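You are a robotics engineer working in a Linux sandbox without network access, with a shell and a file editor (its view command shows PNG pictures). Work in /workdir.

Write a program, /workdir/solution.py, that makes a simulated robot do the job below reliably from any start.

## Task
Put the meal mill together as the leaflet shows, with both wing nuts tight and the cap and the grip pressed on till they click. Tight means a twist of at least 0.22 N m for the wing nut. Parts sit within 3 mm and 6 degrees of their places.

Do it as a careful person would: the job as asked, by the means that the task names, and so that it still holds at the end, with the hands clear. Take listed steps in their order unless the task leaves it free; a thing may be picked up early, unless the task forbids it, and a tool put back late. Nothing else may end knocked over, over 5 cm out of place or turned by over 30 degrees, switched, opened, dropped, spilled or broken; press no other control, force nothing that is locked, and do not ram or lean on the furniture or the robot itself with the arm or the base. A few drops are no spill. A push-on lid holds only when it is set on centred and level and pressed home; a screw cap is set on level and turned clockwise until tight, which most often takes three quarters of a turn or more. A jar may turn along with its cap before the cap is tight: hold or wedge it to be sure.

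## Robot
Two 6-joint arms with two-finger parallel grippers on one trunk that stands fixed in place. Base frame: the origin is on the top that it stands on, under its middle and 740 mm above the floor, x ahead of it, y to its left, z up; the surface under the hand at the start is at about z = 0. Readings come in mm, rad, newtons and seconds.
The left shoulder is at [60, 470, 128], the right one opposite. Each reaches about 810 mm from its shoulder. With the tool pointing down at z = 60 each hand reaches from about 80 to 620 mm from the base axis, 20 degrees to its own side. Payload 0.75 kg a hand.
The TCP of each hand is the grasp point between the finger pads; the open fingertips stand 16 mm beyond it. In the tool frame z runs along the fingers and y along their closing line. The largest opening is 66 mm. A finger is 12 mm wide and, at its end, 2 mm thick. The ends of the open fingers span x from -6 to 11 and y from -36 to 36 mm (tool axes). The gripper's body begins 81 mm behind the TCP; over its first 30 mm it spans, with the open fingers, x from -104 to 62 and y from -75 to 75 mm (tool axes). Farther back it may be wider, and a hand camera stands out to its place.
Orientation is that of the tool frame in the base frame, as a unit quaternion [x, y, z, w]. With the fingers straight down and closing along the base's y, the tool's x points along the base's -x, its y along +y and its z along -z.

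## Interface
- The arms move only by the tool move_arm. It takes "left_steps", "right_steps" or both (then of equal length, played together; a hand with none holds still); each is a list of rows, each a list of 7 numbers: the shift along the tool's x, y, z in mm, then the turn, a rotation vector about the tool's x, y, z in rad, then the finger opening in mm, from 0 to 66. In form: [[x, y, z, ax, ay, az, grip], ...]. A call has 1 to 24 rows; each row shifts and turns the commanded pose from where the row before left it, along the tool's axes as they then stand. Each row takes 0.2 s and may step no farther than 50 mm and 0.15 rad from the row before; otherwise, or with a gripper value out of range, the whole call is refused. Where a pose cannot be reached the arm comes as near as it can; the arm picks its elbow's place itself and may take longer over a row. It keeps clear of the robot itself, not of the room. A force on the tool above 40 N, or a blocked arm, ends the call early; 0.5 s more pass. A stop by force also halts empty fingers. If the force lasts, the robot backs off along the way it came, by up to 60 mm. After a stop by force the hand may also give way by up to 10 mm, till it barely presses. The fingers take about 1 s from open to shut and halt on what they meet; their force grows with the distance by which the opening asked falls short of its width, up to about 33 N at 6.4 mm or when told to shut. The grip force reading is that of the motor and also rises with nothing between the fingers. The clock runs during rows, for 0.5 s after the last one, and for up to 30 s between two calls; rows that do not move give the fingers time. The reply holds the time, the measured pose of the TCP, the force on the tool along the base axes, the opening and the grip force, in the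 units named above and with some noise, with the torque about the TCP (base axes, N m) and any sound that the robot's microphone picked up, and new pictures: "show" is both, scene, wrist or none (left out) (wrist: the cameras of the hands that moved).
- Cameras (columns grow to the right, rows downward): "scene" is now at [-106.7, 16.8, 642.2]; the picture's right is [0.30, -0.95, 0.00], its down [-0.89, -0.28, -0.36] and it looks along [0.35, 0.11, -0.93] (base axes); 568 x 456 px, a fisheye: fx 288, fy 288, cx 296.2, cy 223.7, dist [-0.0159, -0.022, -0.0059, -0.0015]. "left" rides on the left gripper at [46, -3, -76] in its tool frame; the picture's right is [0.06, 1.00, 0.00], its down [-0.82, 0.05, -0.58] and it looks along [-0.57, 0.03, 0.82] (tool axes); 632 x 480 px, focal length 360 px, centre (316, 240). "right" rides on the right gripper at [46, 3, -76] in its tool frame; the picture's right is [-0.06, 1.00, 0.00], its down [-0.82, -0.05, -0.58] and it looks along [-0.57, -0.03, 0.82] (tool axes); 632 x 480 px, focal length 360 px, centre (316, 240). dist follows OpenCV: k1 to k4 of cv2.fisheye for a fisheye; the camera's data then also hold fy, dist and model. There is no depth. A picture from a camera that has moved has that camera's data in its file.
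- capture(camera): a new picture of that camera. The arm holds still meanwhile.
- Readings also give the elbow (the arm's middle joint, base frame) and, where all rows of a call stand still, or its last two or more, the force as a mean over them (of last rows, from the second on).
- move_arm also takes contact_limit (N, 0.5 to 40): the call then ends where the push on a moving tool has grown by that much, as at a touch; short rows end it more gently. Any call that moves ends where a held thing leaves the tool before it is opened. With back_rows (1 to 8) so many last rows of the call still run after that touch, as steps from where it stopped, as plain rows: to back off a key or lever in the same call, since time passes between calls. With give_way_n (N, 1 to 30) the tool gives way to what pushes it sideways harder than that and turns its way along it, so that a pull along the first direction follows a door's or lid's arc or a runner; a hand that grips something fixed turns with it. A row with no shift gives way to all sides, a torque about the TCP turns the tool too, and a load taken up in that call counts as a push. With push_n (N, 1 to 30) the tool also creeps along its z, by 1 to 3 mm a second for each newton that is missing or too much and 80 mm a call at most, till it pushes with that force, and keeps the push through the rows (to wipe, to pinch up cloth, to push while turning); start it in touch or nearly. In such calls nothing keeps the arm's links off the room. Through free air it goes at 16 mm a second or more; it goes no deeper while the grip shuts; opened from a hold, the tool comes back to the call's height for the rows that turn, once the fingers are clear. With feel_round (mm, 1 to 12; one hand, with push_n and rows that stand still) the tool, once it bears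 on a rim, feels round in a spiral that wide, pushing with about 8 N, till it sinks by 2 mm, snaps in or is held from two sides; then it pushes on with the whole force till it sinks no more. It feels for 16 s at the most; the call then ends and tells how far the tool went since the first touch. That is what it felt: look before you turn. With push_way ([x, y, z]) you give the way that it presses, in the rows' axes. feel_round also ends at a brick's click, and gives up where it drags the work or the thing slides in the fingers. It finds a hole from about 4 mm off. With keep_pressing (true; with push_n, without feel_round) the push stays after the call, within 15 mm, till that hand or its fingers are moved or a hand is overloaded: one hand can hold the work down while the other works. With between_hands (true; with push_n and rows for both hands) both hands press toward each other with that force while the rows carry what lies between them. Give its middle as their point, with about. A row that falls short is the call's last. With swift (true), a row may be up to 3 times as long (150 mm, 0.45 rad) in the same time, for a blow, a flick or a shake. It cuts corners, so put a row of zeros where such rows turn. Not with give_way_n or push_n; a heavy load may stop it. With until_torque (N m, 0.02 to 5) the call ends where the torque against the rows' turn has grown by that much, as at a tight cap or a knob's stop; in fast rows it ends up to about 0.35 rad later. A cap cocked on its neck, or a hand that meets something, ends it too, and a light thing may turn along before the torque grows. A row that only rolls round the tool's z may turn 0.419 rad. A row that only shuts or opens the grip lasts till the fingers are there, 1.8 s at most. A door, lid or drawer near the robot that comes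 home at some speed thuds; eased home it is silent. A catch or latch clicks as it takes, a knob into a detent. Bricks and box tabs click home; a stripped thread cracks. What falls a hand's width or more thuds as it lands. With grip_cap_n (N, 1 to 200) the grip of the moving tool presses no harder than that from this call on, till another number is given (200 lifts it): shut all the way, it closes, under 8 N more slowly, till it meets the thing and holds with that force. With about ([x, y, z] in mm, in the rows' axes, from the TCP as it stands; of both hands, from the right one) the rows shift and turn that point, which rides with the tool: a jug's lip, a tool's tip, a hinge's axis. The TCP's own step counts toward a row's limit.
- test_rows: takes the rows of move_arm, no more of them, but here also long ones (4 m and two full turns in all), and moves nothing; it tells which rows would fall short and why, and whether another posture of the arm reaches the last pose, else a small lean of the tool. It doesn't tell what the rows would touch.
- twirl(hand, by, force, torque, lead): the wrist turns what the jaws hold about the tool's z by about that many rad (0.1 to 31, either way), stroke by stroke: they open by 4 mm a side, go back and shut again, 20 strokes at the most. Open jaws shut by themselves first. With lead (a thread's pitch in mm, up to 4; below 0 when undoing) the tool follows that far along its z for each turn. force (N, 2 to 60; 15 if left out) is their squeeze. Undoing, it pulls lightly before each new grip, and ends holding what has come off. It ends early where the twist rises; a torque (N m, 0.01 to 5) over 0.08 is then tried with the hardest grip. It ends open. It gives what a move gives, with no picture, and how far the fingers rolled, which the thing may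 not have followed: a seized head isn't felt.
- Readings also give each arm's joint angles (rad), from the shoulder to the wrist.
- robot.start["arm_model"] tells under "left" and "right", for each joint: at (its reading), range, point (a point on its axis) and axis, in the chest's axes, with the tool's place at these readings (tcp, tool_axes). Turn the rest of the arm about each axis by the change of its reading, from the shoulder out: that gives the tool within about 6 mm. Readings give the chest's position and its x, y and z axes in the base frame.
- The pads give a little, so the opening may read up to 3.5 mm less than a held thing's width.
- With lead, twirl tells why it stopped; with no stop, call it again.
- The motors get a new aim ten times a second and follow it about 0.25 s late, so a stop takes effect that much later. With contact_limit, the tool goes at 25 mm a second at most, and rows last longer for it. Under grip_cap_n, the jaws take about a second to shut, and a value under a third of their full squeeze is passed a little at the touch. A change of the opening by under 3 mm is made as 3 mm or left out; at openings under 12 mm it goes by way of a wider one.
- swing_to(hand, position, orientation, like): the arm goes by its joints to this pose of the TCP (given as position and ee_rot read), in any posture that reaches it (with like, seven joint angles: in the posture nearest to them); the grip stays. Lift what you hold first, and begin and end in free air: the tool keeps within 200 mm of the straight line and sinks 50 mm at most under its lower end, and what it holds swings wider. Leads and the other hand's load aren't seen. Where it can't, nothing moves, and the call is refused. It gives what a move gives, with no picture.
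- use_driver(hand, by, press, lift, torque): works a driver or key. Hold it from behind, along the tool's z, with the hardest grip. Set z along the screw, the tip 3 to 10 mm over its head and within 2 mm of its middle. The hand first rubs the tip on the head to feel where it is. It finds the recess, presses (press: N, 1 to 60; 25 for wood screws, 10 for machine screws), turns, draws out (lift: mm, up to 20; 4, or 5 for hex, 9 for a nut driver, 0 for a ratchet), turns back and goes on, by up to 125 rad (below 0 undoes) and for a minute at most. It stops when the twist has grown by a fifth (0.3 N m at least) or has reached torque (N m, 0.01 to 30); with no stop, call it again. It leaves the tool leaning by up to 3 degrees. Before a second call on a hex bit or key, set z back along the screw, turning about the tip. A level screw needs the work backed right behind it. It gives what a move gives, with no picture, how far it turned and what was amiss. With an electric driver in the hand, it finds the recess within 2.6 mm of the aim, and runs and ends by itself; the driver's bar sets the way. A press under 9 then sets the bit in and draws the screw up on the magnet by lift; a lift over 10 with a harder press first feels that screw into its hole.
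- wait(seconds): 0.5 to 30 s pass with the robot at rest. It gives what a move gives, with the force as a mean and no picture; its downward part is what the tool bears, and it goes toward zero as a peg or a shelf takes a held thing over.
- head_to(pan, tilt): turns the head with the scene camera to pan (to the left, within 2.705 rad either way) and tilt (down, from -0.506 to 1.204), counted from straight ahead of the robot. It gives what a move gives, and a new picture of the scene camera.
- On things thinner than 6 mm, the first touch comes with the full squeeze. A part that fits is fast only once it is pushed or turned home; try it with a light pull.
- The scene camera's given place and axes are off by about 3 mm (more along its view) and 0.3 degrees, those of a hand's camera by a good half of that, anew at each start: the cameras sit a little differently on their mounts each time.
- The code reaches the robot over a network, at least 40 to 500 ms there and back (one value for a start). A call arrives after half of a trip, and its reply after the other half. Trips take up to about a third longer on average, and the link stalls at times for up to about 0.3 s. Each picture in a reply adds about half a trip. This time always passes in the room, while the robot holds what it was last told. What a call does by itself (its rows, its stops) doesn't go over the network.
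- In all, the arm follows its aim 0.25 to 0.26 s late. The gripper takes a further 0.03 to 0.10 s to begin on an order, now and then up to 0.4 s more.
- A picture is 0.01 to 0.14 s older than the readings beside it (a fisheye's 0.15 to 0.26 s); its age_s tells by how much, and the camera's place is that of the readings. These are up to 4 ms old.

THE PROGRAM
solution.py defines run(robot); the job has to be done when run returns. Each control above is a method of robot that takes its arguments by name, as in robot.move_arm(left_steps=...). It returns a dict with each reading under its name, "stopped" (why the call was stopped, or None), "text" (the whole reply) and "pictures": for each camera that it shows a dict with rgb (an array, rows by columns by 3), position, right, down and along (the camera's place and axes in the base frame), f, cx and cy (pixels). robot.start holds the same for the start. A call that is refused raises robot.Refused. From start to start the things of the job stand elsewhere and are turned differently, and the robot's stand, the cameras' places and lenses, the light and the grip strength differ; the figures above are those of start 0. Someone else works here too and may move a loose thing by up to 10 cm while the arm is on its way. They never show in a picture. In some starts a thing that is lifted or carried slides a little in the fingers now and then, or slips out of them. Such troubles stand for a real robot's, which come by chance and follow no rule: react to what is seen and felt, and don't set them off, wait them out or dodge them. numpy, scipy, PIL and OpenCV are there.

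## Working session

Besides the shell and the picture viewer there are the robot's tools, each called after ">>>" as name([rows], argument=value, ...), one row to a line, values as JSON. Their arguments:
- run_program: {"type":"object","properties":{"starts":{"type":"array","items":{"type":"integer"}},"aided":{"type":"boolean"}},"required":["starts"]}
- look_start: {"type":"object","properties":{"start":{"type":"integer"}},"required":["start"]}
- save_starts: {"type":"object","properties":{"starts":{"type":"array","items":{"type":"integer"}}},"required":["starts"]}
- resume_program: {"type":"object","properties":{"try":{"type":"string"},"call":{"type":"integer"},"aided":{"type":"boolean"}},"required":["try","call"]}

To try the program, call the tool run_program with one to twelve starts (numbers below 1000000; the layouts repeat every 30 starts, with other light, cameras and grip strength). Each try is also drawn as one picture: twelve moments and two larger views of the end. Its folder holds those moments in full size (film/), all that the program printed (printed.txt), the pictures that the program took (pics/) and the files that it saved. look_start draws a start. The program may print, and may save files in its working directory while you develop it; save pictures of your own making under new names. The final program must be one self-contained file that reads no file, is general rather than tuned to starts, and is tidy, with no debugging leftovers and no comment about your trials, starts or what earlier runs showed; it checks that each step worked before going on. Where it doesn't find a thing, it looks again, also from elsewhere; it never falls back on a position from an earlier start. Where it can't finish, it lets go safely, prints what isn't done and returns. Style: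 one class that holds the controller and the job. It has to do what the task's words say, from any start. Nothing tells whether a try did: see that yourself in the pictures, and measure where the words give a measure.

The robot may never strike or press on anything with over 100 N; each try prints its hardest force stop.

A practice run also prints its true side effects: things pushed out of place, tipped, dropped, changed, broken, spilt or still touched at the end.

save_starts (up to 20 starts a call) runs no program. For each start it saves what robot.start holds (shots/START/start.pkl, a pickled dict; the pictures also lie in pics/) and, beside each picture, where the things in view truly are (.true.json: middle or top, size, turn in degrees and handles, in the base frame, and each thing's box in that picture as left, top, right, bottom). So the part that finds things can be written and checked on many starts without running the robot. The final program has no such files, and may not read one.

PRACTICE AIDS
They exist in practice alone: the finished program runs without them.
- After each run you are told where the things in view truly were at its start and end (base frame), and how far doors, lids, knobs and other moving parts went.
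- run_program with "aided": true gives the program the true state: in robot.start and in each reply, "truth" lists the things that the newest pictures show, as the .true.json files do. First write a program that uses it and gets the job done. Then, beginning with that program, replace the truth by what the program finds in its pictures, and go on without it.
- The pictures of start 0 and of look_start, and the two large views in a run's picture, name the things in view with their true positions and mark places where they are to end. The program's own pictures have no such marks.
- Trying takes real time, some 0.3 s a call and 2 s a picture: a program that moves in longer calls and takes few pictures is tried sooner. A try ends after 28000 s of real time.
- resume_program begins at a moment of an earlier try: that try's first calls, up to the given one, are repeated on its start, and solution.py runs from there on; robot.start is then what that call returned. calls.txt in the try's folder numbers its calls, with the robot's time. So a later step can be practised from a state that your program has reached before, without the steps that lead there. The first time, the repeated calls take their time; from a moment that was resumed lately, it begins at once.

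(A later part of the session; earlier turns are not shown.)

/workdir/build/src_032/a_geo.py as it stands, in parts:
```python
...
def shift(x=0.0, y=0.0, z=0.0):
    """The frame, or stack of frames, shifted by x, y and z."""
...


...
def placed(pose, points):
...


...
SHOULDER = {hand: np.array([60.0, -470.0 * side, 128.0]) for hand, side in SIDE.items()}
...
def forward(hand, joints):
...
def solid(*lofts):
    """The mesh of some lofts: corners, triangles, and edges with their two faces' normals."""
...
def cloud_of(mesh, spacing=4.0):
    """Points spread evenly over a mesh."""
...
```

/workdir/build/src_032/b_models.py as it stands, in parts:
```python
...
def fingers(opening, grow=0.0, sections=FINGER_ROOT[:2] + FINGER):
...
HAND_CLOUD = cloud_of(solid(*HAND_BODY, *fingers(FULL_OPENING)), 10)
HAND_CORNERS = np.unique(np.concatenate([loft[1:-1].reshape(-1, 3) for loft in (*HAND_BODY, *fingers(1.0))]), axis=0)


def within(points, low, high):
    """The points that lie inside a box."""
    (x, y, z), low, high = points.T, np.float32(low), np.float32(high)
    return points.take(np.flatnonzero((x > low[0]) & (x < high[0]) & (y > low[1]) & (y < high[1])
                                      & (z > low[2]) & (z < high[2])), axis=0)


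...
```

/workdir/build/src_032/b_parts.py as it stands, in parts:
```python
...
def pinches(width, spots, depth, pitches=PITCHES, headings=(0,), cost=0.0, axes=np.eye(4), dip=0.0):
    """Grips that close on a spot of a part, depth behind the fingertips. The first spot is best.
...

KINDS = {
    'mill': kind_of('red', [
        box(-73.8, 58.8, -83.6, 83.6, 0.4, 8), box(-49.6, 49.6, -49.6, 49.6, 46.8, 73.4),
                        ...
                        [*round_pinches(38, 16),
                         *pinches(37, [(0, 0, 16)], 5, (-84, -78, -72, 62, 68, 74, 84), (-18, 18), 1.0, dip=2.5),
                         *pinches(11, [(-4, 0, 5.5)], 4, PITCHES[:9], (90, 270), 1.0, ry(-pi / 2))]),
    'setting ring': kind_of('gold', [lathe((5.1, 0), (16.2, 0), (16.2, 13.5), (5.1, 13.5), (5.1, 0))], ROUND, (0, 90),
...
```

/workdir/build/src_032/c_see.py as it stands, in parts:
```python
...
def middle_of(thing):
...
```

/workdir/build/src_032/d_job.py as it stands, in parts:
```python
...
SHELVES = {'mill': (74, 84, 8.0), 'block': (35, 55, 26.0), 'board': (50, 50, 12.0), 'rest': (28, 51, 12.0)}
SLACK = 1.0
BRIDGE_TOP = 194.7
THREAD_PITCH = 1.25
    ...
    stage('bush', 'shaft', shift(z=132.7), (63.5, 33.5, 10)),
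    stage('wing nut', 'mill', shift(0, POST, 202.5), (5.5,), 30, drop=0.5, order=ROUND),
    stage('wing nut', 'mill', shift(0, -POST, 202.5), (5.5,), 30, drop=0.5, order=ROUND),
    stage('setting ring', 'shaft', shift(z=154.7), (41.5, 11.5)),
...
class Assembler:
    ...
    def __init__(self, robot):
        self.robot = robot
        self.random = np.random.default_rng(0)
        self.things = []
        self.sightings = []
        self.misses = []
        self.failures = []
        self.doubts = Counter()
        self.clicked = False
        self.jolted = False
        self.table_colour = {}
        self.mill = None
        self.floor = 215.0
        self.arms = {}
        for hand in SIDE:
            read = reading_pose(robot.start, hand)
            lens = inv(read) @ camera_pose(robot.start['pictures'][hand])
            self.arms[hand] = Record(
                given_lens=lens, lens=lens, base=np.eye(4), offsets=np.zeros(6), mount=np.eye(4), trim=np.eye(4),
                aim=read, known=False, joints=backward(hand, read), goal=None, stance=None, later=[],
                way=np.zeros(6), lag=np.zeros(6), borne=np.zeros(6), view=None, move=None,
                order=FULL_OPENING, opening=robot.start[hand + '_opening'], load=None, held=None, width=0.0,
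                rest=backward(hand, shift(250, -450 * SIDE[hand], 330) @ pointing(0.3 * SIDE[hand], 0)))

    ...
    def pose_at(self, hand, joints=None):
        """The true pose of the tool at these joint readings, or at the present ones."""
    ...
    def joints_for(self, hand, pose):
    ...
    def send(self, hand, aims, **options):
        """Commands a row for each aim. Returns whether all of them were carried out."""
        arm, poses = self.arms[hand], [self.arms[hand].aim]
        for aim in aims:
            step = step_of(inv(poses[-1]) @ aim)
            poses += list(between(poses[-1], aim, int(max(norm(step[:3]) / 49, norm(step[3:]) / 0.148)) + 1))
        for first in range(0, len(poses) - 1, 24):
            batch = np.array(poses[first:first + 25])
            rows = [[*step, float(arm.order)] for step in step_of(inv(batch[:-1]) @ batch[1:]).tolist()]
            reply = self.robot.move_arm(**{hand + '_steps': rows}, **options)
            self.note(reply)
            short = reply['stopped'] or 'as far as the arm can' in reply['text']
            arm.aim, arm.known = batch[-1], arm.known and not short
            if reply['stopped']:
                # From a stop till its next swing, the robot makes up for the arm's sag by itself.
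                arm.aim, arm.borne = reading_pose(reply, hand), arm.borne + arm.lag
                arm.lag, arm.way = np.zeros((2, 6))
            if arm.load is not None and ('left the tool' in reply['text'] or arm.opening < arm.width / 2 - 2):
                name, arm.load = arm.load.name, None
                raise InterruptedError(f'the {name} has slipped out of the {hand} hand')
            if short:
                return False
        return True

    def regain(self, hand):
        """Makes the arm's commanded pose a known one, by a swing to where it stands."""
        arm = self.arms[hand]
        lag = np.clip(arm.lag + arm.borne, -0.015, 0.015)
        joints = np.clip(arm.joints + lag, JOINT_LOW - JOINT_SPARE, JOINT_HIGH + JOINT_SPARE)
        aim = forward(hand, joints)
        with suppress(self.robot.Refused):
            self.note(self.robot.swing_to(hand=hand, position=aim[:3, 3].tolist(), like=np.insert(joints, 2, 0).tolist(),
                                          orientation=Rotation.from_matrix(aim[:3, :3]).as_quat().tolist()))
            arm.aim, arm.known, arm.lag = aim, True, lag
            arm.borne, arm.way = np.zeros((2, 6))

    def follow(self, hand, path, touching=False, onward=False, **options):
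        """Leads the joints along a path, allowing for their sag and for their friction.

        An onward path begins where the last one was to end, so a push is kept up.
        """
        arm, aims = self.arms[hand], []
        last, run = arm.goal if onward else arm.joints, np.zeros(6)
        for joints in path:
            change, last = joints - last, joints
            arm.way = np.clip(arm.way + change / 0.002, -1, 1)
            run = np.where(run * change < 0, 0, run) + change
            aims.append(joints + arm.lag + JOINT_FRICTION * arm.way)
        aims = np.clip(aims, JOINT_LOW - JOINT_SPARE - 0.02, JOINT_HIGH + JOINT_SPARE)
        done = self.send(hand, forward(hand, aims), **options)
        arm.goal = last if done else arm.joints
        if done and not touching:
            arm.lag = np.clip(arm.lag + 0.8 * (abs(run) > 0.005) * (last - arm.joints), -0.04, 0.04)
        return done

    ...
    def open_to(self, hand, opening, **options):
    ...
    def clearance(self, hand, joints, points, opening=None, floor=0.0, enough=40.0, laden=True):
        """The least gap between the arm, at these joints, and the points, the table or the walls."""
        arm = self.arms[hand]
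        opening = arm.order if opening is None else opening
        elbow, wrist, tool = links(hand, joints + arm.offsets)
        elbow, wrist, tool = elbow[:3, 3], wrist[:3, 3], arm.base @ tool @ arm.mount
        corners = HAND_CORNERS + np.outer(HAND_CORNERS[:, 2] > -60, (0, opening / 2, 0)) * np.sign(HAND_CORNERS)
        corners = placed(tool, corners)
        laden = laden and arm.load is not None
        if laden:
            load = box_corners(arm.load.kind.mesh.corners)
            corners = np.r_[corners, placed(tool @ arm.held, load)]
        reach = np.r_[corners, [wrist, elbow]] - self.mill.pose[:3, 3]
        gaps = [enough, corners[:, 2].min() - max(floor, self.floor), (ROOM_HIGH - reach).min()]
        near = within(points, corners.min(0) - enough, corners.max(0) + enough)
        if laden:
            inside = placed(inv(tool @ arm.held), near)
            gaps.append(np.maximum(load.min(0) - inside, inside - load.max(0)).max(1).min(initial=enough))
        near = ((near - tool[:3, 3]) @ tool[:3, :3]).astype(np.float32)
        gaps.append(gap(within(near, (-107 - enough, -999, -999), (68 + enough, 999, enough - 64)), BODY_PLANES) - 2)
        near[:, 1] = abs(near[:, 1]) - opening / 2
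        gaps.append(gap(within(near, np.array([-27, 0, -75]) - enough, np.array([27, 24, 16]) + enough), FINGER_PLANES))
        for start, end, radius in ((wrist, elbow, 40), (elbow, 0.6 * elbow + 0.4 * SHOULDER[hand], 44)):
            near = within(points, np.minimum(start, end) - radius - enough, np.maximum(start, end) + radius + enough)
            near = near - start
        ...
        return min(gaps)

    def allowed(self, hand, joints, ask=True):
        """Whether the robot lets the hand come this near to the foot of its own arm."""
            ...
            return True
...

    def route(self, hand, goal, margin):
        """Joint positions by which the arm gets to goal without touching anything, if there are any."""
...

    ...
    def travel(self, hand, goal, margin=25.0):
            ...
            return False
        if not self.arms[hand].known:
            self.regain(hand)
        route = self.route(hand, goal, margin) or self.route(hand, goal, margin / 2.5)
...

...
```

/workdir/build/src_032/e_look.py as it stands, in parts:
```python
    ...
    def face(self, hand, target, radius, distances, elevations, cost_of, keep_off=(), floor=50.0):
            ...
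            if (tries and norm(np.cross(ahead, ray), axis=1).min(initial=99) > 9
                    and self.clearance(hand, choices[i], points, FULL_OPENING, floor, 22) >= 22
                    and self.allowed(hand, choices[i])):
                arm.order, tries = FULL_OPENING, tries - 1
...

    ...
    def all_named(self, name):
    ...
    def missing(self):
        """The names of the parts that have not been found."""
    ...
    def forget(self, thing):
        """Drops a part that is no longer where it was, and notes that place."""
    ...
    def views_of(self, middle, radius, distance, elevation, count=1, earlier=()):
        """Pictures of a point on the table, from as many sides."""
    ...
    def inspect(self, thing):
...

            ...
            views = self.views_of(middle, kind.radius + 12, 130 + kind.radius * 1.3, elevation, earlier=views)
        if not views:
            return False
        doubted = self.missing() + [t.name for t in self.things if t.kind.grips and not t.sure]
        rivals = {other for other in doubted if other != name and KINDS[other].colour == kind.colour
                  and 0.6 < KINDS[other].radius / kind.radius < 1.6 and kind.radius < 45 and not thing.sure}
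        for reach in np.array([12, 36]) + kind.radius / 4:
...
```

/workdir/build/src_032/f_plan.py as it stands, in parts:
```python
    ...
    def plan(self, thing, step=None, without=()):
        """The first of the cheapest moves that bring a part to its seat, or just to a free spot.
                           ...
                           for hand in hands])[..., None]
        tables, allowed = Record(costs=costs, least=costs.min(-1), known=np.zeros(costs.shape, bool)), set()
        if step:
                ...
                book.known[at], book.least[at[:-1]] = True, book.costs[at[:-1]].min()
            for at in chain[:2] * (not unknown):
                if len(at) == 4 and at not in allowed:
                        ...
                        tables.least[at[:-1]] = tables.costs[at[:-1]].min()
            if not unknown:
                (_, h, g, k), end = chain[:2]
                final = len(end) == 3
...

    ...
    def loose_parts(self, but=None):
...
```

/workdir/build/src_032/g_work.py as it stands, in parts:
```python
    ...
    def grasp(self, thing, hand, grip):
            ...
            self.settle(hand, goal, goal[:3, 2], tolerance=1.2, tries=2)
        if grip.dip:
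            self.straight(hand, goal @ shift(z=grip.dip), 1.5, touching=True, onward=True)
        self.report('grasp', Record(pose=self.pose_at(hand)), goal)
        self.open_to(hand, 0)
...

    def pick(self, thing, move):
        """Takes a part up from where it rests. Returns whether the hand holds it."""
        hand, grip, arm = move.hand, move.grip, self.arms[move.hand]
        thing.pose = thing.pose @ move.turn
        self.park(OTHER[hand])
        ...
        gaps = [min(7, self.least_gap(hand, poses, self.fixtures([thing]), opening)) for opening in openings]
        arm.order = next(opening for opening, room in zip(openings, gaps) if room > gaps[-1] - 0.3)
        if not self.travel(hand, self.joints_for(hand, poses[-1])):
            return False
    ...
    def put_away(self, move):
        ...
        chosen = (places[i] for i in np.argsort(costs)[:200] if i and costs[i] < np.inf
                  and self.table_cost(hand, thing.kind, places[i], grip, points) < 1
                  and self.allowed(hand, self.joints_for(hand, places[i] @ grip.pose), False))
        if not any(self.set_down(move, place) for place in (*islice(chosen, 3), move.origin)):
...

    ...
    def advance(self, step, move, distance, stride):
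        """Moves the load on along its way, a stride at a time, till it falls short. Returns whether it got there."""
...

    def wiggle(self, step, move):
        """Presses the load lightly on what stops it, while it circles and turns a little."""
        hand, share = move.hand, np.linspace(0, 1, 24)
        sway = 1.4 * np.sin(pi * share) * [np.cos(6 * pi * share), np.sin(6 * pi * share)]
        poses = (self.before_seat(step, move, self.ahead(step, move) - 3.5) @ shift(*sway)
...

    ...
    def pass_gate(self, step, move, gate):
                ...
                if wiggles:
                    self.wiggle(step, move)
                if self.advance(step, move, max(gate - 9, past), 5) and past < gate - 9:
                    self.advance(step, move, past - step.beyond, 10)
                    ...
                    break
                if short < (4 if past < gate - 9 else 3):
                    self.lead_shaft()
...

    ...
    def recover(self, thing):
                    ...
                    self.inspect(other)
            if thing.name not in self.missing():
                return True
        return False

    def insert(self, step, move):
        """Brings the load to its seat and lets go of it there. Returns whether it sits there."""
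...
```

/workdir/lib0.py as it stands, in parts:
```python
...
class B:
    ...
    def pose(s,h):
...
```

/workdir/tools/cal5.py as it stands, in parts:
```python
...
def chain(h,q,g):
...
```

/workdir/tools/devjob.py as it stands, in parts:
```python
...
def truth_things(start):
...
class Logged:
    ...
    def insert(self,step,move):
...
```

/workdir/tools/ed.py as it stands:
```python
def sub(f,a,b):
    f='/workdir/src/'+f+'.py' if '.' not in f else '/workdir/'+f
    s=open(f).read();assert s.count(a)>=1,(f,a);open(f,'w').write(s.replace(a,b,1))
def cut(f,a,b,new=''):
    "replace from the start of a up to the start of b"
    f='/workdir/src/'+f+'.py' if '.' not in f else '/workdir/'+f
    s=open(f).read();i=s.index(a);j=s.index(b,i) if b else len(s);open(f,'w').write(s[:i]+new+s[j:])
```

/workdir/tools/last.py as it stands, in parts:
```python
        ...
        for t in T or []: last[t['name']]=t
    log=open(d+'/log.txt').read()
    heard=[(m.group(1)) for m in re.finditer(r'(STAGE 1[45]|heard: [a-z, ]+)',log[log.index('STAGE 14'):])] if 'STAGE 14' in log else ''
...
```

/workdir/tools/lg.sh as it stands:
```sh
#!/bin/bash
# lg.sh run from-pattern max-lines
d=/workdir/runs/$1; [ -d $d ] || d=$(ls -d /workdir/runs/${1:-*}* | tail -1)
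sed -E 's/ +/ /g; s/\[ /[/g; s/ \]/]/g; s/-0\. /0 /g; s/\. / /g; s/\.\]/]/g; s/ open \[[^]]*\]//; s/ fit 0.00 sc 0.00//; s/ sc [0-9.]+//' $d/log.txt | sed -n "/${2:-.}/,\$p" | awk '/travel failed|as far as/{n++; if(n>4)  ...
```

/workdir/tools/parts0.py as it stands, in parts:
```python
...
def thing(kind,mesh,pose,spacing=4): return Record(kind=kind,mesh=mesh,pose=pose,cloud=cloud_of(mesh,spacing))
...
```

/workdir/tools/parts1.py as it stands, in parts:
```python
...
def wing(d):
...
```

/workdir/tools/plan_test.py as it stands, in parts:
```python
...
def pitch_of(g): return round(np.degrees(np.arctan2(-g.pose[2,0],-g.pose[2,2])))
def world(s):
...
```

```bash
cd /workdir; for f in runs/0{28,29,30,31,32,33}_start*/log.txt; do awk -v f=$f '/^STAGE/{st=$0} /left the tool/ && !/row 3 /{l=$0; gsub(/ +/," ",l); sl=substr(l,1,50); want=1} /RECOVER/{ if(!want) sl="(no slip msg)"; want=2} / got /{ if(want==2){g=$0; gsub(/ +/," ",g); print f, st, "|", sl, "|", substr(g,1,90); want=0}}' $f; done | sed 's/runs\///; s/\/log.txt//; s/move_arm//; s/stopped in//' | cut -c1-190; python - <<'E'
import sys; sys.path.insert(0,'/workdir/tools')
from devjob import *
out=[]
for s in range(30):
    for t in truth_things(s):
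        c=np.array(t['centre']); r=min(norm((c-SHOULDER[h])[:2]) for h in SIDE)
        if r<185: out.append((round(r),s,t['name'],c.round().tolist(),t['tilt']))
for o in sorted(out): print(o)
E
```

```text
031_start0 STAGE 2 cone burr |  [172 ]  row 13 (right hand): th |  got [('cone burr', array([ 244., -182., 17.]), 0.75)] missing []
031_start24 STAGE 2 cone burr |  [234 ]  row 9 (right hand): the |  got [('cone burr', array([288., 196., 17.]), 0.29)] missing []
033_start0 STAGE 2 cone burr |  [216 ]  row 6 (right hand): the |  got [('cone burr', array([ 287., -228., 17.]), 0.7)] missing []
033_start10  | (no slip msg) |  got [('wing nut', array([446., 305., 8.]), 0.71), ('wing nut', array([232., 93., 8.]), 0.
033_start10 STAGE 11 wing nut | (no slip msg) |  got [('wing nut', array([ 87., -188., 8.]), 0.57)] missing []
033_start10 STAGE 11 wing nut | (no slip msg) |  got [('wing nut', array([ 54., -180., 10.]), 0.63)] missing []
033_start11 STAGE 8 bridge |  [745 ]  row 6 (right hand): the |  got [('bridge', array([ 394., -227., 17.]), 0.84)] missing []
033_start11 STAGE 9 bush |  [823 ]  row 8 (left hand): the  |  got [('bush', array([162., 292., 11.]), 0.88)] missing []
033_start11 STAGE 10 wing nut |  [1137 ]  row 6 (left hand): the |  got [('wing nut', array([453., 378., 8.]), 0.67), ('wing nut', array([185., 407., 10.]), 
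033_start14 STAGE 11 wing nut |  [989 ]  row 1 (left hand): the  |  got [('wing nut', array([ 329., -270., 10.]), 0.64)] missing []
033_start14 STAGE 11 wing nut | (no slip msg) |  got [('wing nut', array([ 63., -198., 8.]), 0.63)] missing []
033_start16  |  [89 ]  row 5 (right hand): the  |  got [('crank', array([212., 27., 22.]), 0.26)] missing []
033_start17 STAGE 11 wing nut |  [999 ]  row 1 (left hand): the  |  got [('wing nut', array([ 423., -129., 8.]), 0.7)] missing []
033_start19 STAGE 2 cone burr |  [210 ]  row 4 (right hand): the |  got [('cone burr', array([ 217., -460., 17.]), 0.69)] missing []
033_start19 STAGE 9 bush |  [754 ]  row 6 (right hand): the |  got [('bush', array([ 417., -100., 11.]), 0.79)] missing []
033_start19 STAGE 11 wing nut |  [1048 ]  row 24 (left hand): th |  got [] missing ['wing nut']
033_start22 STAGE 13 crank |  [885 ]  row 6 (left hand): the  |  got [('crank', array([174., 34., 22.]), 0.52)] missing []
033_start22 STAGE 13 crank | (no slip msg) |  got [('crank', array([405., 132., 22.]), 0.24)] missing []
(132, 13, 'spacer', [162.0, 387.0, 10.0], 0)
(133, 26, 'spacer', [191.0, 449.0, 10.0], 0)
(134, 26, 'wing nut', [149.0, 370.0, 8.0], 90)
(138, 2, 'spacer', [156.0, 371.0, 10.0], 0)
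(140, 20, 'wing nut', [184.0, 405.0, 8.0], 90)
(142, 21, 'cone burr', [147.0, -582.0, 17.0], 0)
(145, 11, 'wing nut', [194.0, 415.0, 8.0], 90)
(145, 29, 'feed worm', [-6.0, -341.0, 16.0], 0)
(146, 22, 'crank grip', [108.0, 608.0, 15.0], 87)
(147, 9, 'spacer', [184.0, 391.0, 10.0], 0)
(148, 21, 'ring burr', [105.0, -329.0, 14.0], 0)
(152, 6, 'wing nut', [136.0, 338.0, 8.0], 90)
(154, 10, 'spacer', [209.0, 509.0, 10.0], 0)
(155, 3, 'spacer', [207.0, 421.0, 10.0], 0)
(156, 19, 'cone burr', [216.0, -467.0, 17.0], 0)
(159, 17, 'wing nut', [170.0, 355.0, 8.0], 90)
(161, 4, 'wing nut', [192.0, 378.0, 8.0], 90)
(161, 14, 'wing nut', [148.0, 335.0, 8.0], 90)
(163, 13, 'feed worm', [187.0, -368.0, 16.0], 0)
(164, 6, 'ring burr', [223.0, -451.0, 14.0], 0)
(165, 15, 'wing nut', [159.0, 338.0, 8.0], 90)
(165, 20, 'setting ring', [212.0, -407.0, 7.0], 0)
(167, 5, 'ring burr', [218.0, -415.0, 14.0], 0)
(167, 12, 'setting ring', [31.0, -306.0, 7.0], 0)
(169, 15, 'wing nut', [224.0, 512.0, 8.0], 90)
(171, 1, 'bush', [229.0, 495.0, 11.0], 0)
(171, 18, 'bush', [182.0, 350.0, 11.0], 0)
(171, 23, 'crank grip', [222.0, 414.0, 15.0], 87)
(172, 27, 'crank grip', [69.0, 298.0, 15.0], 87)
(173, 15, 'crank', [161.0, -329.0, 23.0], 0)
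(177, 22, 'mill shaft', [169.0, 331.0, 104.0], 0)
(177, 27, 'spacer', [208.0, 373.0, 8.0], 90)
(178, 1, 'spacer', [170.0, 330.0, 10.0], 0)
(178, 23, 'crank', [179.0, -338.0, 23.0], 0)
(179, 0, 'bush', [209.0, 371.0, 23.0], 0)
(179, 18, 'crank grip', [233.0, 514.0, 15.0], 87)
(181, 11, 'bush', [168.0, 325.0, 11.0], 0)
(184, 25, 'spacer', [241.0, 436.0, 10.0], 0)
(185, 28, 'feed worm', [243.0, -497.0, 16.0], 0)awk: fatal: cannot open file `runs/032_start*/log.txt' for reading: No such file or directory
```

```bash
cd /workdir; for p in "17 999" "19 1048" "11 1137" "14 989" "11 823" "19 754" "22 885" "16 89" "0 216" "19 210" "11 745"; do set -- $p; echo "== $1"; grep -B6 "\[$2 move_arm\]" runs/033_start$1/log.txt | grep -v -E "views|settled" | sed 's/  */ /g' | cut -c1-170; done; W=150 tools/lg.sh 033_start10 "STAGE 10" 400 | grep -v -E "settled|views|wings|stroke|TRUE wing|hold moved" | cut -c1-150 | head -70
```

```text
== 17
STAGE 11 wing nut
 986 inspect wing nut d=[ 1.6 1.9 -0.2] r=[-0. 0. -0.] fit 0.86 sc 0.77 open [65.8, 65.8] [983, 986]
 plan wing nut left pitch -84 final True moves 1 drop 0 to [0. 0. 0.] 0.3s
 989 pre-grasp d=[ 0.1 -0.2 -1.1] r=[-0. -0. -0.5] fit 0.72 sc 0.71 open [65.8, 65.8] [989]
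 992 grasp d=[-0.1 -0. -3.4] r=[ 0.1 -0. -0. ] fit 0.00 sc 0.00 open [65.8, 65.8] 
 995 in hand d=[ 1.7 0.1 -1.6] r=[ 0.1 -0.5 -0.3] fit 0.80 sc 0.71 open [35.8, 65.8] [995]
 [999 move_arm] stopped in row 1 (left hand): the held thing left the tool; the commanded pose is now the measured one heard: thud
== 19
 1031 bad width 0.0 d=[ 0. 0. -0.] r=[ 0. 0. -0.] fit 0.79 sc 0.77 open [0.0, 65.6] 
 1037 inspect wing nut d=[-18.3 5.2 0.5] r=[ 25. 49.1 -169.3] fit 0.87 sc 0.75 open [65.9, 65.6] [1035, 1037]
 plan wing nut left pitch 74 final True moves 1 drop 0 to [ 0. -0. 0.] 0.3s
 1040 pre-grasp d=[-1. 0.5 -0.2] r=[ 0. -0. 0.1] fit 0.75 sc 0.72 open [65.9, 65.6] [1040]
 1043 grasp d=[ 0. -1.3 -1.8] r=[-0.2 0. -0.2] fit 0.00 sc 0.00 open [65.9, 65.6] 
 1046 in hand d=[ 0.5 -0.1 -1.7] r=[0.6 0.3 0.7] fit 0.79 sc 0.72 open [35.9, 65.6] [1046]
 [1048 move_arm] stopped in row 24 (left hand): the held thing left the tool; the commanded pose is now the measured one heard: thud
== 11
CHECKPOINT 10 call 1119 real 3355 (robot 2939) clock 2381
STAGE 10 wing nut
 1127 inspect wing nut d=[-0.7 0.2 -0.1] r=[-0. 0. -0.4] fit 0.75 sc 0.72 open [66.1, 65.7] [1124, 1127]
 plan wing nut left pitch 47 final True moves 1 drop 0 to [-0. 0. 0.] 2.1s
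 1133 pre-grasp d=[ 1.4 -0. -1.3] r=[-0. 0. 0.5] fit 0.80 sc 0.78 open [52.1, 65.7] [1133]
 1135 grasp d=[ 0.4 0. -1.3] r=[-0.1 -0.1 -0. ] fit 0.00 sc 0.00 open [52.1, 65.7] 
 [1137 move_arm] stopped in row 6 (left hand): the held thing left the tool; the commanded pose is now the measured one 
== 14
 965 bad width 24.2 d=[-0. -0. -0.] r=[0. 0. 0.] fit 0.68 sc 0.72 open [24.2, 66.0] 
 972 inspect wing nut d=[2. 4.4 0.8] r=[ 0.1 -0. -1.7] fit 0.75 sc 0.67 open [66.0, 66.0] [969, 972]
 plan wing nut left pitch -78 final True moves 1 drop 0 to [0. 0. 0.] 0.3s
 975 pre-grasp d=[ 0.3 -1.2 -1.5] r=[-0. -0. -0.2] fit 0.73 sc 0.72 open [66.0, 66.0] [975]
 980 grasp d=[ 1.6 0.8 -2.5] r=[-0.2 -0.2 0.3] fit 0.00 sc 0.00 open [66.0, 66.0] 
 983 in hand d=[ 1. 0.2 -1.8] r=[-1. -0. -0.1] fit 0.87 sc 0.72 open [35.5, 66.0] [983]
 [989 move_arm] stopped in row 1 (left hand): the held thing left the tool; the commanded pose is now the measured one heard: thud
== 11
STAGE 9 bush
 812 inspect bush d=[ 0.3 -0.7 -0.1] r=[ 0. -0. 0.6] fit 0.81 sc 0.78 open [65.7, 36.9] [808, 812]
 plan bush left pitch -44 final True moves 1 drop 2 to [0. 0. 0.] 3.0s
 817 pre-grasp d=[-0.2 -0.3 -0.9] r=[-0. 0. 0.3] fit 0.72 sc 0.73 open [55.9, 36.9] [817]
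 819 grasp d=[0.4 0.1 0. ] r=[ 0.1 -0. 0. ] fit 0.00 sc 0.00 open [55.9, 36.9] 
 822 in hand d=[ 0.3 1.1 -1.4] r=[ 0.3 0.1 -0.2] fit 0.71 sc 0.73 open [22.0, 36.9] [822]
 [823 move_arm] stopped in row 8 (left hand): the held thing left the tool; the commanded pose is now the measured one heard: thud
== 19
CHECKPOINT 9 call 739 real 2006 (robot 1743) clock 1579
STAGE 9 bush
 744 inspect bush d=[ 2. 0.3 -0. ] r=[0. 0. 0.7] fit 0.92 sc 0.87 open [65.6, 65.6] [742, 744]
 plan bush right pitch -33 final True moves 1 drop 0 to [-0. 0. 0.] 0.8s
 748 pre-grasp d=[-0.7 1.3 -0.4] r=[-0. -0.1 -0.1] fit 0.93 sc 0.86 open [65.6, 37.5] [748]
 752 grasp d=[0.9 1.3 0.5] r=[-0.2 -0.4 -0.1] fit 0.00 sc 0.00 open [65.6, 37.5] 
 [754 move_arm] stopped in row 6 (right hand): the held thing left the tool; the commanded pose is now the measured one 
== 22
 PUT AWAY
 870 set down d=[ 0.3 -0.3 0.2] r=[ 0. -0.1 -0.1] fit 0.71 sc 0.51 open [13.4, 65.5] [868]
 876 inspect crank d=[ 1.6 2.1 -0. ] r=[0. 0. 0.2] fit 0.53 sc 0.49 open [65.9, 65.5] [874, 876]
 plan crank left pitch 0 final True moves 1 drop 0 to [0. 0. 0.] 0.1s
 881 pre-grasp d=[-1. -1.7 -0.6] r=[-0.1 -0. -0.1] fit 0.67 sc 0.52 open [46.0, 65.5] [881]
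 883 grasp d=[ 1.2 -0.4 -0.2] r=[-0.2 -0. 0. ] fit 0.00 sc 0.00 open [46.0, 65.5] 
 [885 move_arm] stopped in row 6 (left hand): the held thing left the tool; the commanded pose is now the measured one 
== 16
 misplaced ['crank']
 77 inspect crank d=[-0.3 1.1 -0.1] r=[0. 0. 0.1] fit 0.68 sc 0.51 open [66.0, 66.0] [74, 77]
 plan crank right pitch 0 final False moves 1 drop 0 to [ 314. -370. 0.] 1.5s
 83 pre-grasp d=[-0.9 -0.5 -0.5] r=[ 0.1 -0. -0.1] fit 0.88 sc 0.65 open [66.0, 46.0] [83]
 85 grasp d=[ 0.3 0. -0.3] r=[0. 0.1 0.1] fit 0.00 sc 0.00 open [66.0, 46.0] 
 88 in hand d=[ 0.3 -1.2 -1.3] r=[-0.7 -0.2 0.2] fit 0.90 sc 0.65 open [66.0, 13.5] [88]
 [89 move_arm] stopped in row 5 (right hand): the held thing left the tool; the commanded pose is now the measured one 
== 0
CHECKPOINT 2 call 203 real 718 (robot 578) clock 552
STAGE 2 cone burr
 209 inspect cone burr d=[-0.6 -1.1 -0.5] r=[ 0. 0. 94.5] fit 0.68 sc 0.61 open [66.0, 66.0] [206, 209]
 plan cone burr right pitch 50 final True moves 1 drop 7 to [0. 0. 0.] 1.9s
 212 pre-grasp d=[ 0.5 -0.2 -0.1] r=[-0. 0.1 -0.3] fit 0.72 sc 0.71 open [66.0, 66.0] [212]
 214 grasp d=[-0.5 -0.4 0.5] r=[ 0.1 0.2 -0.2] fit 0.00 sc 0.00 open [66.0, 66.0] 
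 [216 move_arm] stopped in row 6 (right hand): the held thing left the tool; the commanded pose is now the measured one 
== 19
STAGE 2 cone burr
 190 inspect cone burr d=[-0.6 0.8 -0.5] r=[-0. -0. -6.] fit 0.76 sc 0.71 open [65.9, 65.9] [187, 190]
 plan cone burr right pitch 50 final True moves 1 drop 13 to [0. 0. 0.] 11.7s
 204 pre-grasp d=[ 0.4 0.9 -0.2] r=[ 0. -0.1 -0.1] fit 0.73 sc 0.70 open [65.9, 51.0] [204]
 [206 move_arm] None right hand out of reach, approached as far as the arm can: row 2 (row 2: the arm would meet the robot's body; short by 4.0 mm and 0.0 rad)
 208 grasp d=[ 2.5 -8. 6.8] r=[-0. -0. 0.1] fit 0.00 sc 0.00 open [65.9, 51.0] 
 [210 move_arm] stopped in row 4 (right hand): the held thing left the tool; the commanded pose is now the measured one 
== 11
CHECKPOINT 8 call 731 real 2171 (robot 1834) clock 1575
STAGE 8 bridge
 737 inspect bridge d=[ 0.8 0.4 -0.9] r=[-0.1 -0. 0.2] fit 0.91 sc 0.83 open [65.7, 65.7] [735, 737]
 plan bridge right pitch -24 final True moves 1 drop 0 to [-0. 0. 0.] 0.1s
 740 pre-grasp d=[-0.8 1. -1.1] r=[ 0.2 -0.1 0.1] fit 0.92 sc 0.90 open [65.7, 60.0] [740]
 743 grasp d=[ 0.7 -0.2 0.5] r=[ 0.1 -0. -0.3] fit 0.00 sc 0.00 open [65.7, 60.0] 
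 [745 move_arm] stopped in row 6 (right hand): the held thing left the tool; the commanded pose is now the measured one 
STAGE 10 wing nut
 941 inspect wing nut d=[0.2 -0.4 -0] r=[0 0 -0.1] fit 0.78 [939, 941]
 plan wing nut left pitch 47 final True moves 1 drop 0 to [0 0 0] 0.6s
 945 pre-grasp d=[-0.4 0.4 -1] r=[0 0 -0.3] fit 0.79 [945]
 947 grasp d=[-0.1 -0.1 -0.8] r=[-0.2 -0.1 -0.1] 
 950 in hand d=[0.4 -1.4 -1.6] r=[-0.5 -0.3 -0.4] fit 0.86 [950]
 961 sighted d=[-3.7 0.9 4.4] r=[0.1 -0.1 0.4] fit 0.81 [955, 958, 961]
 972 sighted d=[0.5 0.4 0.7] r=[0.3 -0.2 -0.1] fit 0.83 [967, 969, 972]
 980 gate 5/0 short 4.0 d=[1.3 -0.7 -1.5] r=[-0.3 -0.4 0.2] fit 0.94 
 983 gate 5/1 short -0.8 d=[0 0 -6.3] r=[0.2 0.1 -0] fit 0.95 
 988 let go d=[-0.2 -0.2 -2.2] r=[-0.1 -0.1 0.1] fit 0.88 [986, 988]
 TRUE mill shaft [339 70 150] y-176 t0 ; wing nut [340 144 213] y90 t0
 997 over lean 0 miss 0.8 d=[0.4 -0.7 0.8] r=[0.2 -0.3 -0.2] [992]
 1106 nut -2.3 over its bottom d=[0 0 0] r=[0 0 0] fit 0.83 [1106]
 TRUE bridge [339 69 190] y-90 t0 ; wing nut [340 144 206] y172 t0
 tight True most 36.12831551628262
CHECKPOINT 11 call 1106 real 3039 (robot 2658) clock 2322
STAGE 11 wing nut
 1111 inspect wing nut d=[-2.5 0.4 -0.2] r=[0 0 0.7] fit 0.77 [1109, 1111]
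 plan wing nut right pitch 84 final True moves 1 drop 0 to [0 0 0] 0.3s
 1115 pre-grasp d=[-0.4 -0.1 -0.9] r=[-0.1 0 0.1] fit 0.76 [1115]
 1118 grasp d=[-2 -0.2 -1.6] r=[0.1 0.2 0.6] 
 [1120 move_arm] stopped in row 3 (right hand): the held thing left the tool; the commanded pose is now the measured one 
 RECOVER wing nut
 SEARCH wing nut False
 got [('wing nut', array([87., -188., 8]), 0.57)] missing []
 1134 inspect wing nut d=[2 1.3 -0.2] r=[0 0 -1.9] fit 0.72 [1132, 1134]
 recovered True
 1138 inspect wing nut d=[-1.2 -2.2 -0] r=[0 0 -0] fit 0.81 [1136, 1138]
 plan wing nut right pitch 84 final True moves 1 drop 0 to [0 0 0] 0.3s
 1142 pre-grasp d=[-1.2 0.9 -1.6] r=[0 0 0.4] fit 0.81 [1142]
 1145 grasp d=[-0.5 -0.6 -0.8] r=[0.1 0.1 -0.2] 
 1146 bad width 6.8 d=[0 0 -0] r=[0 0 0] fit 0.81 
 1153 inspect wing nut d=[-17.1 -6.3 1.6] r=[0 0 -14.2] fit 0.80 [1150, 1153]
 plan wing nut right pitch -84 final True moves 1 drop 0 to [0 0 0] 0.3s
 1156 pre-grasp d=[2.9 0.7 -2.2] r=[0 0 0] fit 0.88 [1156]
 1159 grasp d=[0.4 -0.4 -0.5] r=[-0.1 0 -0.6] 
 [1161 move_arm] stopped in row 3 (right hand): the held thing left the tool; the commanded pose is now the measured one 
 RECOVER wing nut
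 SEARCH wing nut False
 got [('wing nut', array([54., -180., 10]), 0.63)] missing []
 1177 inspect wing nut d=[-0.7 2.2 -0.8] r=[0 0 -1] fit 0.81 [1175, 1177]
 recovered True
 1181 inspect wing nut d=[1.2 -1.8 0.1] r=[0 0 0.4] fit 0.81 [1179, 1181]
 plan wing nut right pitch -24 final True moves 1 drop 0 to [0 0 0] 0.3s
 1185 pre-grasp d=[-0.4 -0.6 -0.5] r=[0.1 0 -0.2] fit 0.78 [1185]
 1187 grasp d=[-1.4 -0.7 -0.4] r=[-0.1 0 0.2] 
 1190 in hand d=[0.1 -0.3 -0.8] r=[0.3 0.2 0.2] fit 0.78 [1190]
 1201 sighted d=[0.9 -1.9 -1.5] r=[-1.3 0.4 0.2] fit 0.72 [1195, 1198, 1201]
 1210 gate 5/0 short 1.7 d=[-0.9 0.6 -3.8] r=[0.2 0 0.3] fit 0.80 
 1215 let go d=[-0.6 0 -1.8] r=[-0.3 0.7 0.8] fit 0.86 [1213, 1215]
 TRUE mill shaft [339 70 150] y-176 t0 ; wing nut [340 144 206] y172 t0 ; wing nut [340 -4 213] y-179 t0
 1224 over lean 12 miss 0.5 d=[0.3 -0.5 -0.9] r=[-0.1 0 -0] [1219]
 [1231 move_arm] stopped in row 3 (right hand): the held thing left the tool; the commanded pose is now the measured one 
 [1344 move_arm] stopped in row 13 (right hand): the torque grew by the amount asked; the commanded pose is now the measured one 
 [1369 move_arm] stopped in row 3 (right hand): the torque grew by the amount asked; the commanded pose is now the measured one 
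 [1371 move_arm] stopped in row 1 (right hand): the held thing left the tool; the commanded pose is now the measured one 
 [1378 move_arm] stopped in row 3 (right hand): the held thing left the tool; the commanded pose is now the measured one 
 1382 nut -2.4 over its bottom d=[0 0 0] r=[0 0 0] fit 0.78 [1382]
 TRUE bridge [340 71 190] y-89 t0 ; wing nut [340 144 206] y172 t0 ; wing nut [340 -4 205] y91 t0
 tight True most inf
 1389 over lean 0 miss 0.8 d=[0.5 -0.4 -1.6] r=[0.2 0.6 0] [1387]
 [1393 move_arm] stopped in row 13 (left hand): the torque grew by the amount asked; the commanded pose is now the measured one 
 [1418 move_arm] stopped in row 14 (left hand): the torque grew by the amount asked; the commanded pose is now the measured one 
 [1422 move_arm] stopped in row 3 (left hand): the held thing left the tool; the commanded pose is now the measured one 
 1426 nut -1.0 over its bottom d=[0 0 -0] r=[0 0 0] fit 0.83 [1426]
 TRUE bridge [340 71 190] y-89 t0 ; wing nut [340 144 205] y89 t0 ; wing nut [340 -4 205] y91 t0
 tight True most inf
CHECKPOINT 12 call 1426 real 3897 (robot 3475) clock 3020
STAGE 12 setting ring
```

```bash
cd /workdir; cat > /tmp/e1.py <<'E'
import sys; sys.path.insert(0,'/workdir/tools')
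from ed import *
# keep-out round the own foot
sub('b_models',"HAND_CORNERS = np.unique(","HAND_SKIN = cloud_of(solid(*HAND_BODY, *fingers(1.0)), 18)\nHAND_CORNERS = np.unique(")
sub('b_models','''def within(points, low, high):''','''def spread(points, opening):
    """Points on the shut hand, as they lie when it is opened."""
    return points + np.outer(points[:, 2] > -60, (0, opening / 2, 0)) * np.sign(points)


def within(points, low, high):''')
sub('d_job',"SLACK = 1.0\n","KEEP_OUT_RADIUS, KEEP_OUT_TOP = 122.0, 93.0\nSLACK = 1.0\n")
sub('d_job','''        corners = HAND_CORNERS + np.outer(HAND_CORNERS[:, 2] > -60, (0, opening / 2, 0)) * np.sign(HAND_CORNERS)
        corners = placed(tool, corners)
''','''        corners = placed(tool, spread(HAND_CORNERS, opening))
''')
sub('d_job','''        near = within(points, corners.min(0) - enough, corners.max(0) + enough)
        if laden:''','''        if norm((corners - SHOULDER[hand])[:, :2], axis=1).min() < KEEP_OUT_RADIUS + enough + 25:
            # The robot keeps the hand, as it reads it, out of a cylinder round the arm's foot.
            skin = placed(forward(hand, joints), spread(HAND_SKIN, opening))
            gaps.append(np.maximum(norm((skin - SHOULDER[hand])[:, :2], axis=1) - KEEP_OUT_RADIUS,
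                                   skin[:, 2] - KEEP_OUT_TOP).min())
        near = within(points, corners.min(0) - enough, corners.max(0) + enough)
        if laden:''')
cut('d_job','    def allowed(self','    def route(self','')
sub('e_look','''FULL_OPENING, floor, 22) >= 22
                    and self.allowed(hand, choices[i])):''','''FULL_OPENING, floor, 22) >= 22):''')
sub('f_plan','''        tables, allowed = Record(costs=costs, least=costs.min(-1), known=np.zeros(costs.shape, bool)), set()''','''        tables = Record(costs=costs, least=costs.min(-1), known=np.zeros(costs.shape, bool))''')
cut('f_plan','            for at in chain[:2] * (not unknown):','            if not unknown:\n                (_, h','')
sub('g_work','''grip, points) < 1
                  and self.allowed(hand, self.joints_for(hand, places[i] @ grip.pose), False))''','''grip, points) < 1)''')
# drift of the commanded pose
sub('d_job',"aim=read, known=False, joints","aim=read, trust=0, joints")
sub('d_job',"            arm.aim, arm.known = batch[-1], arm.known and not short\n","            arm.aim, arm.trust = batch[-1], 0 if short else arm.trust - len(rows)\n")
sub('d_job',"            arm.aim, arm.known, arm.lag = aim, True, lag\n","            arm.aim, arm.trust, arm.lag = aim, 500, lag\n")
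sub('d_job','''"""Makes the arm's commanded pose a known one, by a swing to where it stands."""''','''"""Makes the arm's commanded pose a known one, by a swing to where it stands.

        It is trusted for some hundred rows, in which their small errors add up.
        """''')
sub('d_job',"        if not self.arms[hand].known:\n","        if self.arms[hand].trust <= 0:\n")
sub('d_job',"(last - arm.joints), -0.04, 0.04)","(last - arm.joints), -0.05, 0.05)")
# phantoms
sub('e_look','''        if not views:
            return False
        doubted''','''        if not views:
            if not thing.sure:
                self.forget(thing)
            return False
        doubted''')
sub('g_work','''            if thing.name not in self.missing():
                return True
        return False

    def insert''','''            if thing.name not in self.missing() and all(other.sure for other in self.all_named(thing.name)):
                return True
        return False

    def insert''')
# nut grips
sub('b_parts','''                         *pinches(37, [(0, 0, 16)], 5, (-84, -78, -72, 62, 68, 74, 84), (-18, 18), 1.0, dip=2.5),
''','''                         *LOW_WING_PINCHES, *pinches(16, [(0, 0, 6)], 4, PITCHES, (90,), 0.2),
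''')
sub('b_parts','''
KINDS = {''','''# For a nut that lies on its hub and one wing: a corner of one fingertip slides over the table to that wing.
LOW_WING_PINCHES = [grip for pitch in (-84, -72, -60, 50, 62, 72, 84) for lean in [radians(90 - abs(pitch))]
                    for grip in pinches(38, [(0, 0, 15)], -5 * np.tan(lean), [pitch], (-4.5, 4.5), 1.0,
                                        dip=6 / np.cos(lean))]

KINDS = {''')
sub('g_work','''        if grip.dip:
''','''        if grip.dip:
            self.open_to(hand, grip.width + 7)
''')
# gates
sub('d_job',"shift(0, POST, 202.5), (5.5,), 30, drop=0.5, order=ROUND)","shift(0, POST, 202.5), (5.5,), 30, drop=0.5, order=ROUND, beyond=2.5)")
sub('d_job',"shift(0, -POST, 202.5), (5.5,), 30, drop=0.5, order=ROUND)","shift(0, -POST, 202.5), (5.5,), 30, drop=0.5, order=ROUND, beyond=2.5)")
sub('g_work','''                    self.wiggle(step, move)
                if self.advance(step, move, max(gate - 9, past), 5) and past < gate - 9:''','''                    self.wiggle(step, move, 1.5 + 0.5 * attempt)
                if self.advance(step, move, max(gate - 9, past - step.beyond), 5) and past < gate - 9:''')
sub('g_work',"if short < (4 if past < gate - 9 else 3):","if short < (4 if past < gate - 9 else min(3, gate - 4 - past)):")
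sub('g_work',"    def wiggle(self, step, move):","    def wiggle(self, step, move, radius):")
sub('g_work',"sway = 1.4 * np.sin","sway = radius * np.sin")
E
python /tmp/e1.py; grep -n "known\b\|allowed" src/*.py tools/harness.py | grep -v "\.known\[\|known=np"; cat tools/harness.py; cat ex/probe_body.py | head -30; grep -n "def cloud_of" -A14 src/a_geo.py
```

```text
src/a_geo.py:4:The parts are known as meshes, which are fitted to the edges in the pictures. The arms
src/c_see.py:377:    """Takes a known thing's edges and its colour out of a picture."""
src/d_job.py:139:        """Makes the arm's commanded pose a known one, by a swing to where it stands.
src/e_look.py:256:        """Finds things of these names in the views and adds them to the known ones."""
src/e_look.py:300:        """Adds a thing to the known ones, so that nothing else is seen in its place."""
src/e_look.py:392:        known = [t for t in self.loose_parts(thing) if norm(middle_of(t) - middle_of(best)) < 8]
src/e_look.py:393:        if best.score < 0.35 or any(t.sure or t.name == best.name for t in known):
src/f_plan.py:133:            for at in unknown:
src/f_plan.py:141:            if not unknown:
import sys,os
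os.environ["OMP_NUM_THREADS"]=os.environ["OPENBLAS_NUM_THREADS"]="1"
sys.path[:0]=['/workdir','/workdir/tools']
from devjob import *
class Dev(Logged,Assembler): pass
def run(robot):
    cfg=json.load(open('/workdir/cfg.json'));first=0
    if cfg.get('raw'): return exec(open('/workdir/'+cfg['raw']).read(),{**globals(),'robot':robot})
    if cfg.get('restore'): a=Dev.__new__(Dev);a.robot=robot
    else: a=Dev(robot)
    a.setup()
    try:
        if cfg.get('restore'):
            a.restore(glob.glob('/workdir/runs/%s*'%cfg['restore'])[0]+'/ck_%s.pkl'%cfg.get('ck',cfg['first']));first=cfg['first']
        else:
            a.tag='prepare';a.prepare();a.check_truth();a.checkpoint('found');a.tag='room';a.make_room()
        if cfg.get('pre'): exec(open('/workdir/'+cfg['pre']).read(),{**globals(),'a':a})
        for i,st in list(enumerate(STAGES))[first:cfg.get('last',99)]:
            if i in cfg.get('skip',()): continue
            a.checkpoint(i);a.tag=st.name;a.say('STAGE',i,st.name);a.robot.limit=a.robot.n+(600 if i in(10,11) else 400)
            try: a.fit_part(st)
            except Exception as e:
                import traceback;a.say('FAILED',i,st.name,e if type(e) is RuntimeError else 'CRASH '+traceback.format_exc()[-1200:])
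                if not (cfg.get('go_on') and sum(t.seated for t in a.things)>i+1): break
        else:
            a.checkpoint(cfg.get('last',99))
            if 'last' not in cfg:
                a.robot.limit=a.robot.n+200;a.tag='square';a.say('STAGE square');a.square_crank();a.say('ALL DONE')
        a.robot.limit=a.robot.n+200
        if cfg.get('post'): exec(open('/workdir/'+cfg['post']).read(),{**globals(),'a':a})
        a.clear_hands()
    except Exception:
        import traceback;a.say('CRASH',traceback.format_exc()[-1200:])
    finally:
        a.checkpoint('end')
a=Assembler(robot);rng=np.random.default_rng(1);out=[]
a.mill=Record(pose=shift(340,0,0))
for hand in SIDE:
    a.regain(hand);a.floor=0;a.travel(hand,a.arms[hand].rest)
    for cur in (66,10):
        a.open_to(hand,cur);n=0
        while n<170:
            head=rng.uniform(-1.6,2.2)*SIDE[hand];z=rng.choice([rng.uniform(12,60),rng.uniform(12,200)])
            R=pointing(rng.uniform(-pi,pi),radians(rng.uniform(0,55)))@rz(rng.uniform(-pi,pi))
            rs=270-8.0*np.arange(24)
            P=shift(SHOULDER[hand][0]+rs*np.cos(head),SHOULDER[hand][1]+rs*np.sin(head),z)@R
            Q=backward(hand,P);ok=np.cumsum(joint_room(Q)<0)==0
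            if ok.sum()<12 or placed(P[0],HAND_CORNERS)[:,2].min()<0: continue
            P=P[ok];n+=1;o=float(rng.choice([10,40,66]))
            # reach the first pose by way of joint space
            q0=backward(hand,a.arms[hand].aim);lead=forward(hand,np.linspace(q0,Q[0],4)[1:-1])
            chain=np.array([a.arms[hand].aim,*lead,*P[:22]])
            rows=[[*s,o] for s in step_of(inv(chain[:-1])@chain[1:]).tolist()]
            try: t=robot.test_rows(**{hand+'_steps':rows})['text']
            except robot.Refused as e: t='REFUSED '+str(e)
            out.append(dict(hand=hand,cur=cur,o=o,poses=chain[1:],text=t))
pickle.dump(out,open('probe.pkl','wb'))
254:def cloud_of(mesh, spacing=4.0):
255-    """Points spread evenly over a mesh."""
256-    points = []
257-    for triangle in mesh.corners[mesh.triangles]:
258-        count = int(norm(triangle - triangle[[1, 2, 0]], axis=1).max() / spacing) + 1
259-        u, v = np.array(np.triu_indices(count + 1)) / count
260-        points.append(np.c_[u, v - u, 1 - v] @ triangle)
261-    points = np.concatenate(points)
262-    return points[np.unique(np.round(points / spacing), axis=0, return_index=True)[1]]
```

```bash
cd /workdir; export OMP_NUM_THREADS=1 OPENBLAS_NUM_THREADS=1; cat > /tmp/e2.py <<'E'
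import sys; sys.path.insert(0,'/workdir/tools')
from ed import *
sub('g_work',"        arm.order = next(opening for opening, room in zip(openings, gaps) if room > gaps[-1] - 0.3)\n","        self.open_to(hand, next(opening for opening, room in zip(openings, gaps) if room > gaps[-1] - 0.3))\n")
sub('g_work',"        hand, grip, arm = move.hand, move.grip, self.arms[move.hand]\n        thing.pose = thing.pose @ move.turn","        hand, grip = move.hand, move.grip\n        thing.pose = thing.pose @ move.turn")
E
python /tmp/e2.py; cat > tools/foot_test.py <<'E'
from plan_test import *
def views(a,t):
    def travel(hand,goal,margin=25.0):
        r=a.route(hand,goal,margin) or a.route(hand,goal,margin/2.5)
        if r: a.arms[hand].joints=goal
        return bool(r)
    a.travel=travel;a.look=lambda h:Record(pose=a.pose_at(h)@a.arms[h].lens)
    V=[];k=t.kind
    for e in (75,45): V=a.views_of(middle_of(t),k.radius+12,130+k.radius*1.3,e,earlier=V)
    for arm in a.arms.values(): arm.joints=arm.rest
    return [(round(norm(v.pose[:3,3]-middle_of(t))),round(np.degrees(np.arcsin(-v.pose[2,2])))) for v in V]
if __name__=='__main__':
  for s in map(int,sys.argv[1:]):
    a=world(s)
    for t in a.loose_parts():
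        r=min(norm((middle_of(t)-SHOULDER[h])[:2]) for h in SIDE)
        if r<168:
            t0=time.time();m=a.plan(t)
            print(s,t.name,round(r),views(a,t),m and (m.hand,pitch_of(m.grip),m.grip.width),'%.0fs'%(time.time()-t0),flush=True)
E
cd tools; (python foot_test.py 13 26 2 20 21 11 29 22 > /tmp/f1.txt 2>&1 &  python foot_test.py 9 6 10 3 19 17 4 14 15 5 12 > /tmp/f2.txt 2>&1; wait); cat /tmp/f1.txt /tmp/f2.txt
```

```text
13 worm 163 [(195, 75), (195, 54)] ('right', -12, 23) 1s
13 spacer 132 [(237, 75), (237, 42)] ('left', -40, 18) 1s
26 spacer 133 [(237, 75), (237, 42)] ('left', -24, 18) 1s
26 wing nut 134 [(248, 75), (248, 42)] None 1s
2 spacer 138 [(237, 75), (237, 42)] ('left', -24, 18) 1s
20 setting ring 165 [(193, 75), (193, 54)] ('right', 12, 32) 1s
20 wing nut 140 [(198, 85), (248, 42)] ('left', 54, 38) 1s
21 cone burr 142 [(205, 75), (205, 42)] ('right', -24, 37) 1s
21 ring burr 148 [(217, 75), (217, 42)] ('right', -33, 58) 1s
11 wing nut 145 [(198, 75), (248, 42)] ('left', -105, 11) 1s
29 worm 145 [(195, 64), (195, 54)] ('right', -12, 23) 1s
22 grip 146 [(212, 75), (212, 42)] ('left', 50, 31) 0s
9 spacer 147 [(237, 75), (237, 42)] ('left', -24, 18) 1s
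6 ring burr 164 [(177, 85), (217, 42)] ('right', -24, 58) 1s
6 wing nut 152 [(198, 85), (248, 42)] ('left', 12, 11) 1s
10 spacer 154 [(237, 75), (237, 42)] ('left', -24, 18) 1s
3 spacer 155 [(187, 85), (237, 42)] ('left', -24, 18) 1s
19 cone burr 156 [(205, 75), (205, 42)] ('right', -24, 37) 1s
17 wing nut 159 [(198, 75), (198, 54)] ('left', -72, 11) 1s
4 wing nut 161 [(198, 75), (198, 54)] ('left', 12, 11) 1s
14 wing nut 161 [(198, 75), (198, 54)] ('left', 45, 11) 1s
15 wing nut 165 [(248, 75), (248, 42)] None 1s
5 ring burr 167 [(177, 75), (217, 42)] ('right', -24, 58) 1s
12 setting ring 167 [(193, 75), (193, 54)] ('right', 12, 32) 1s
```

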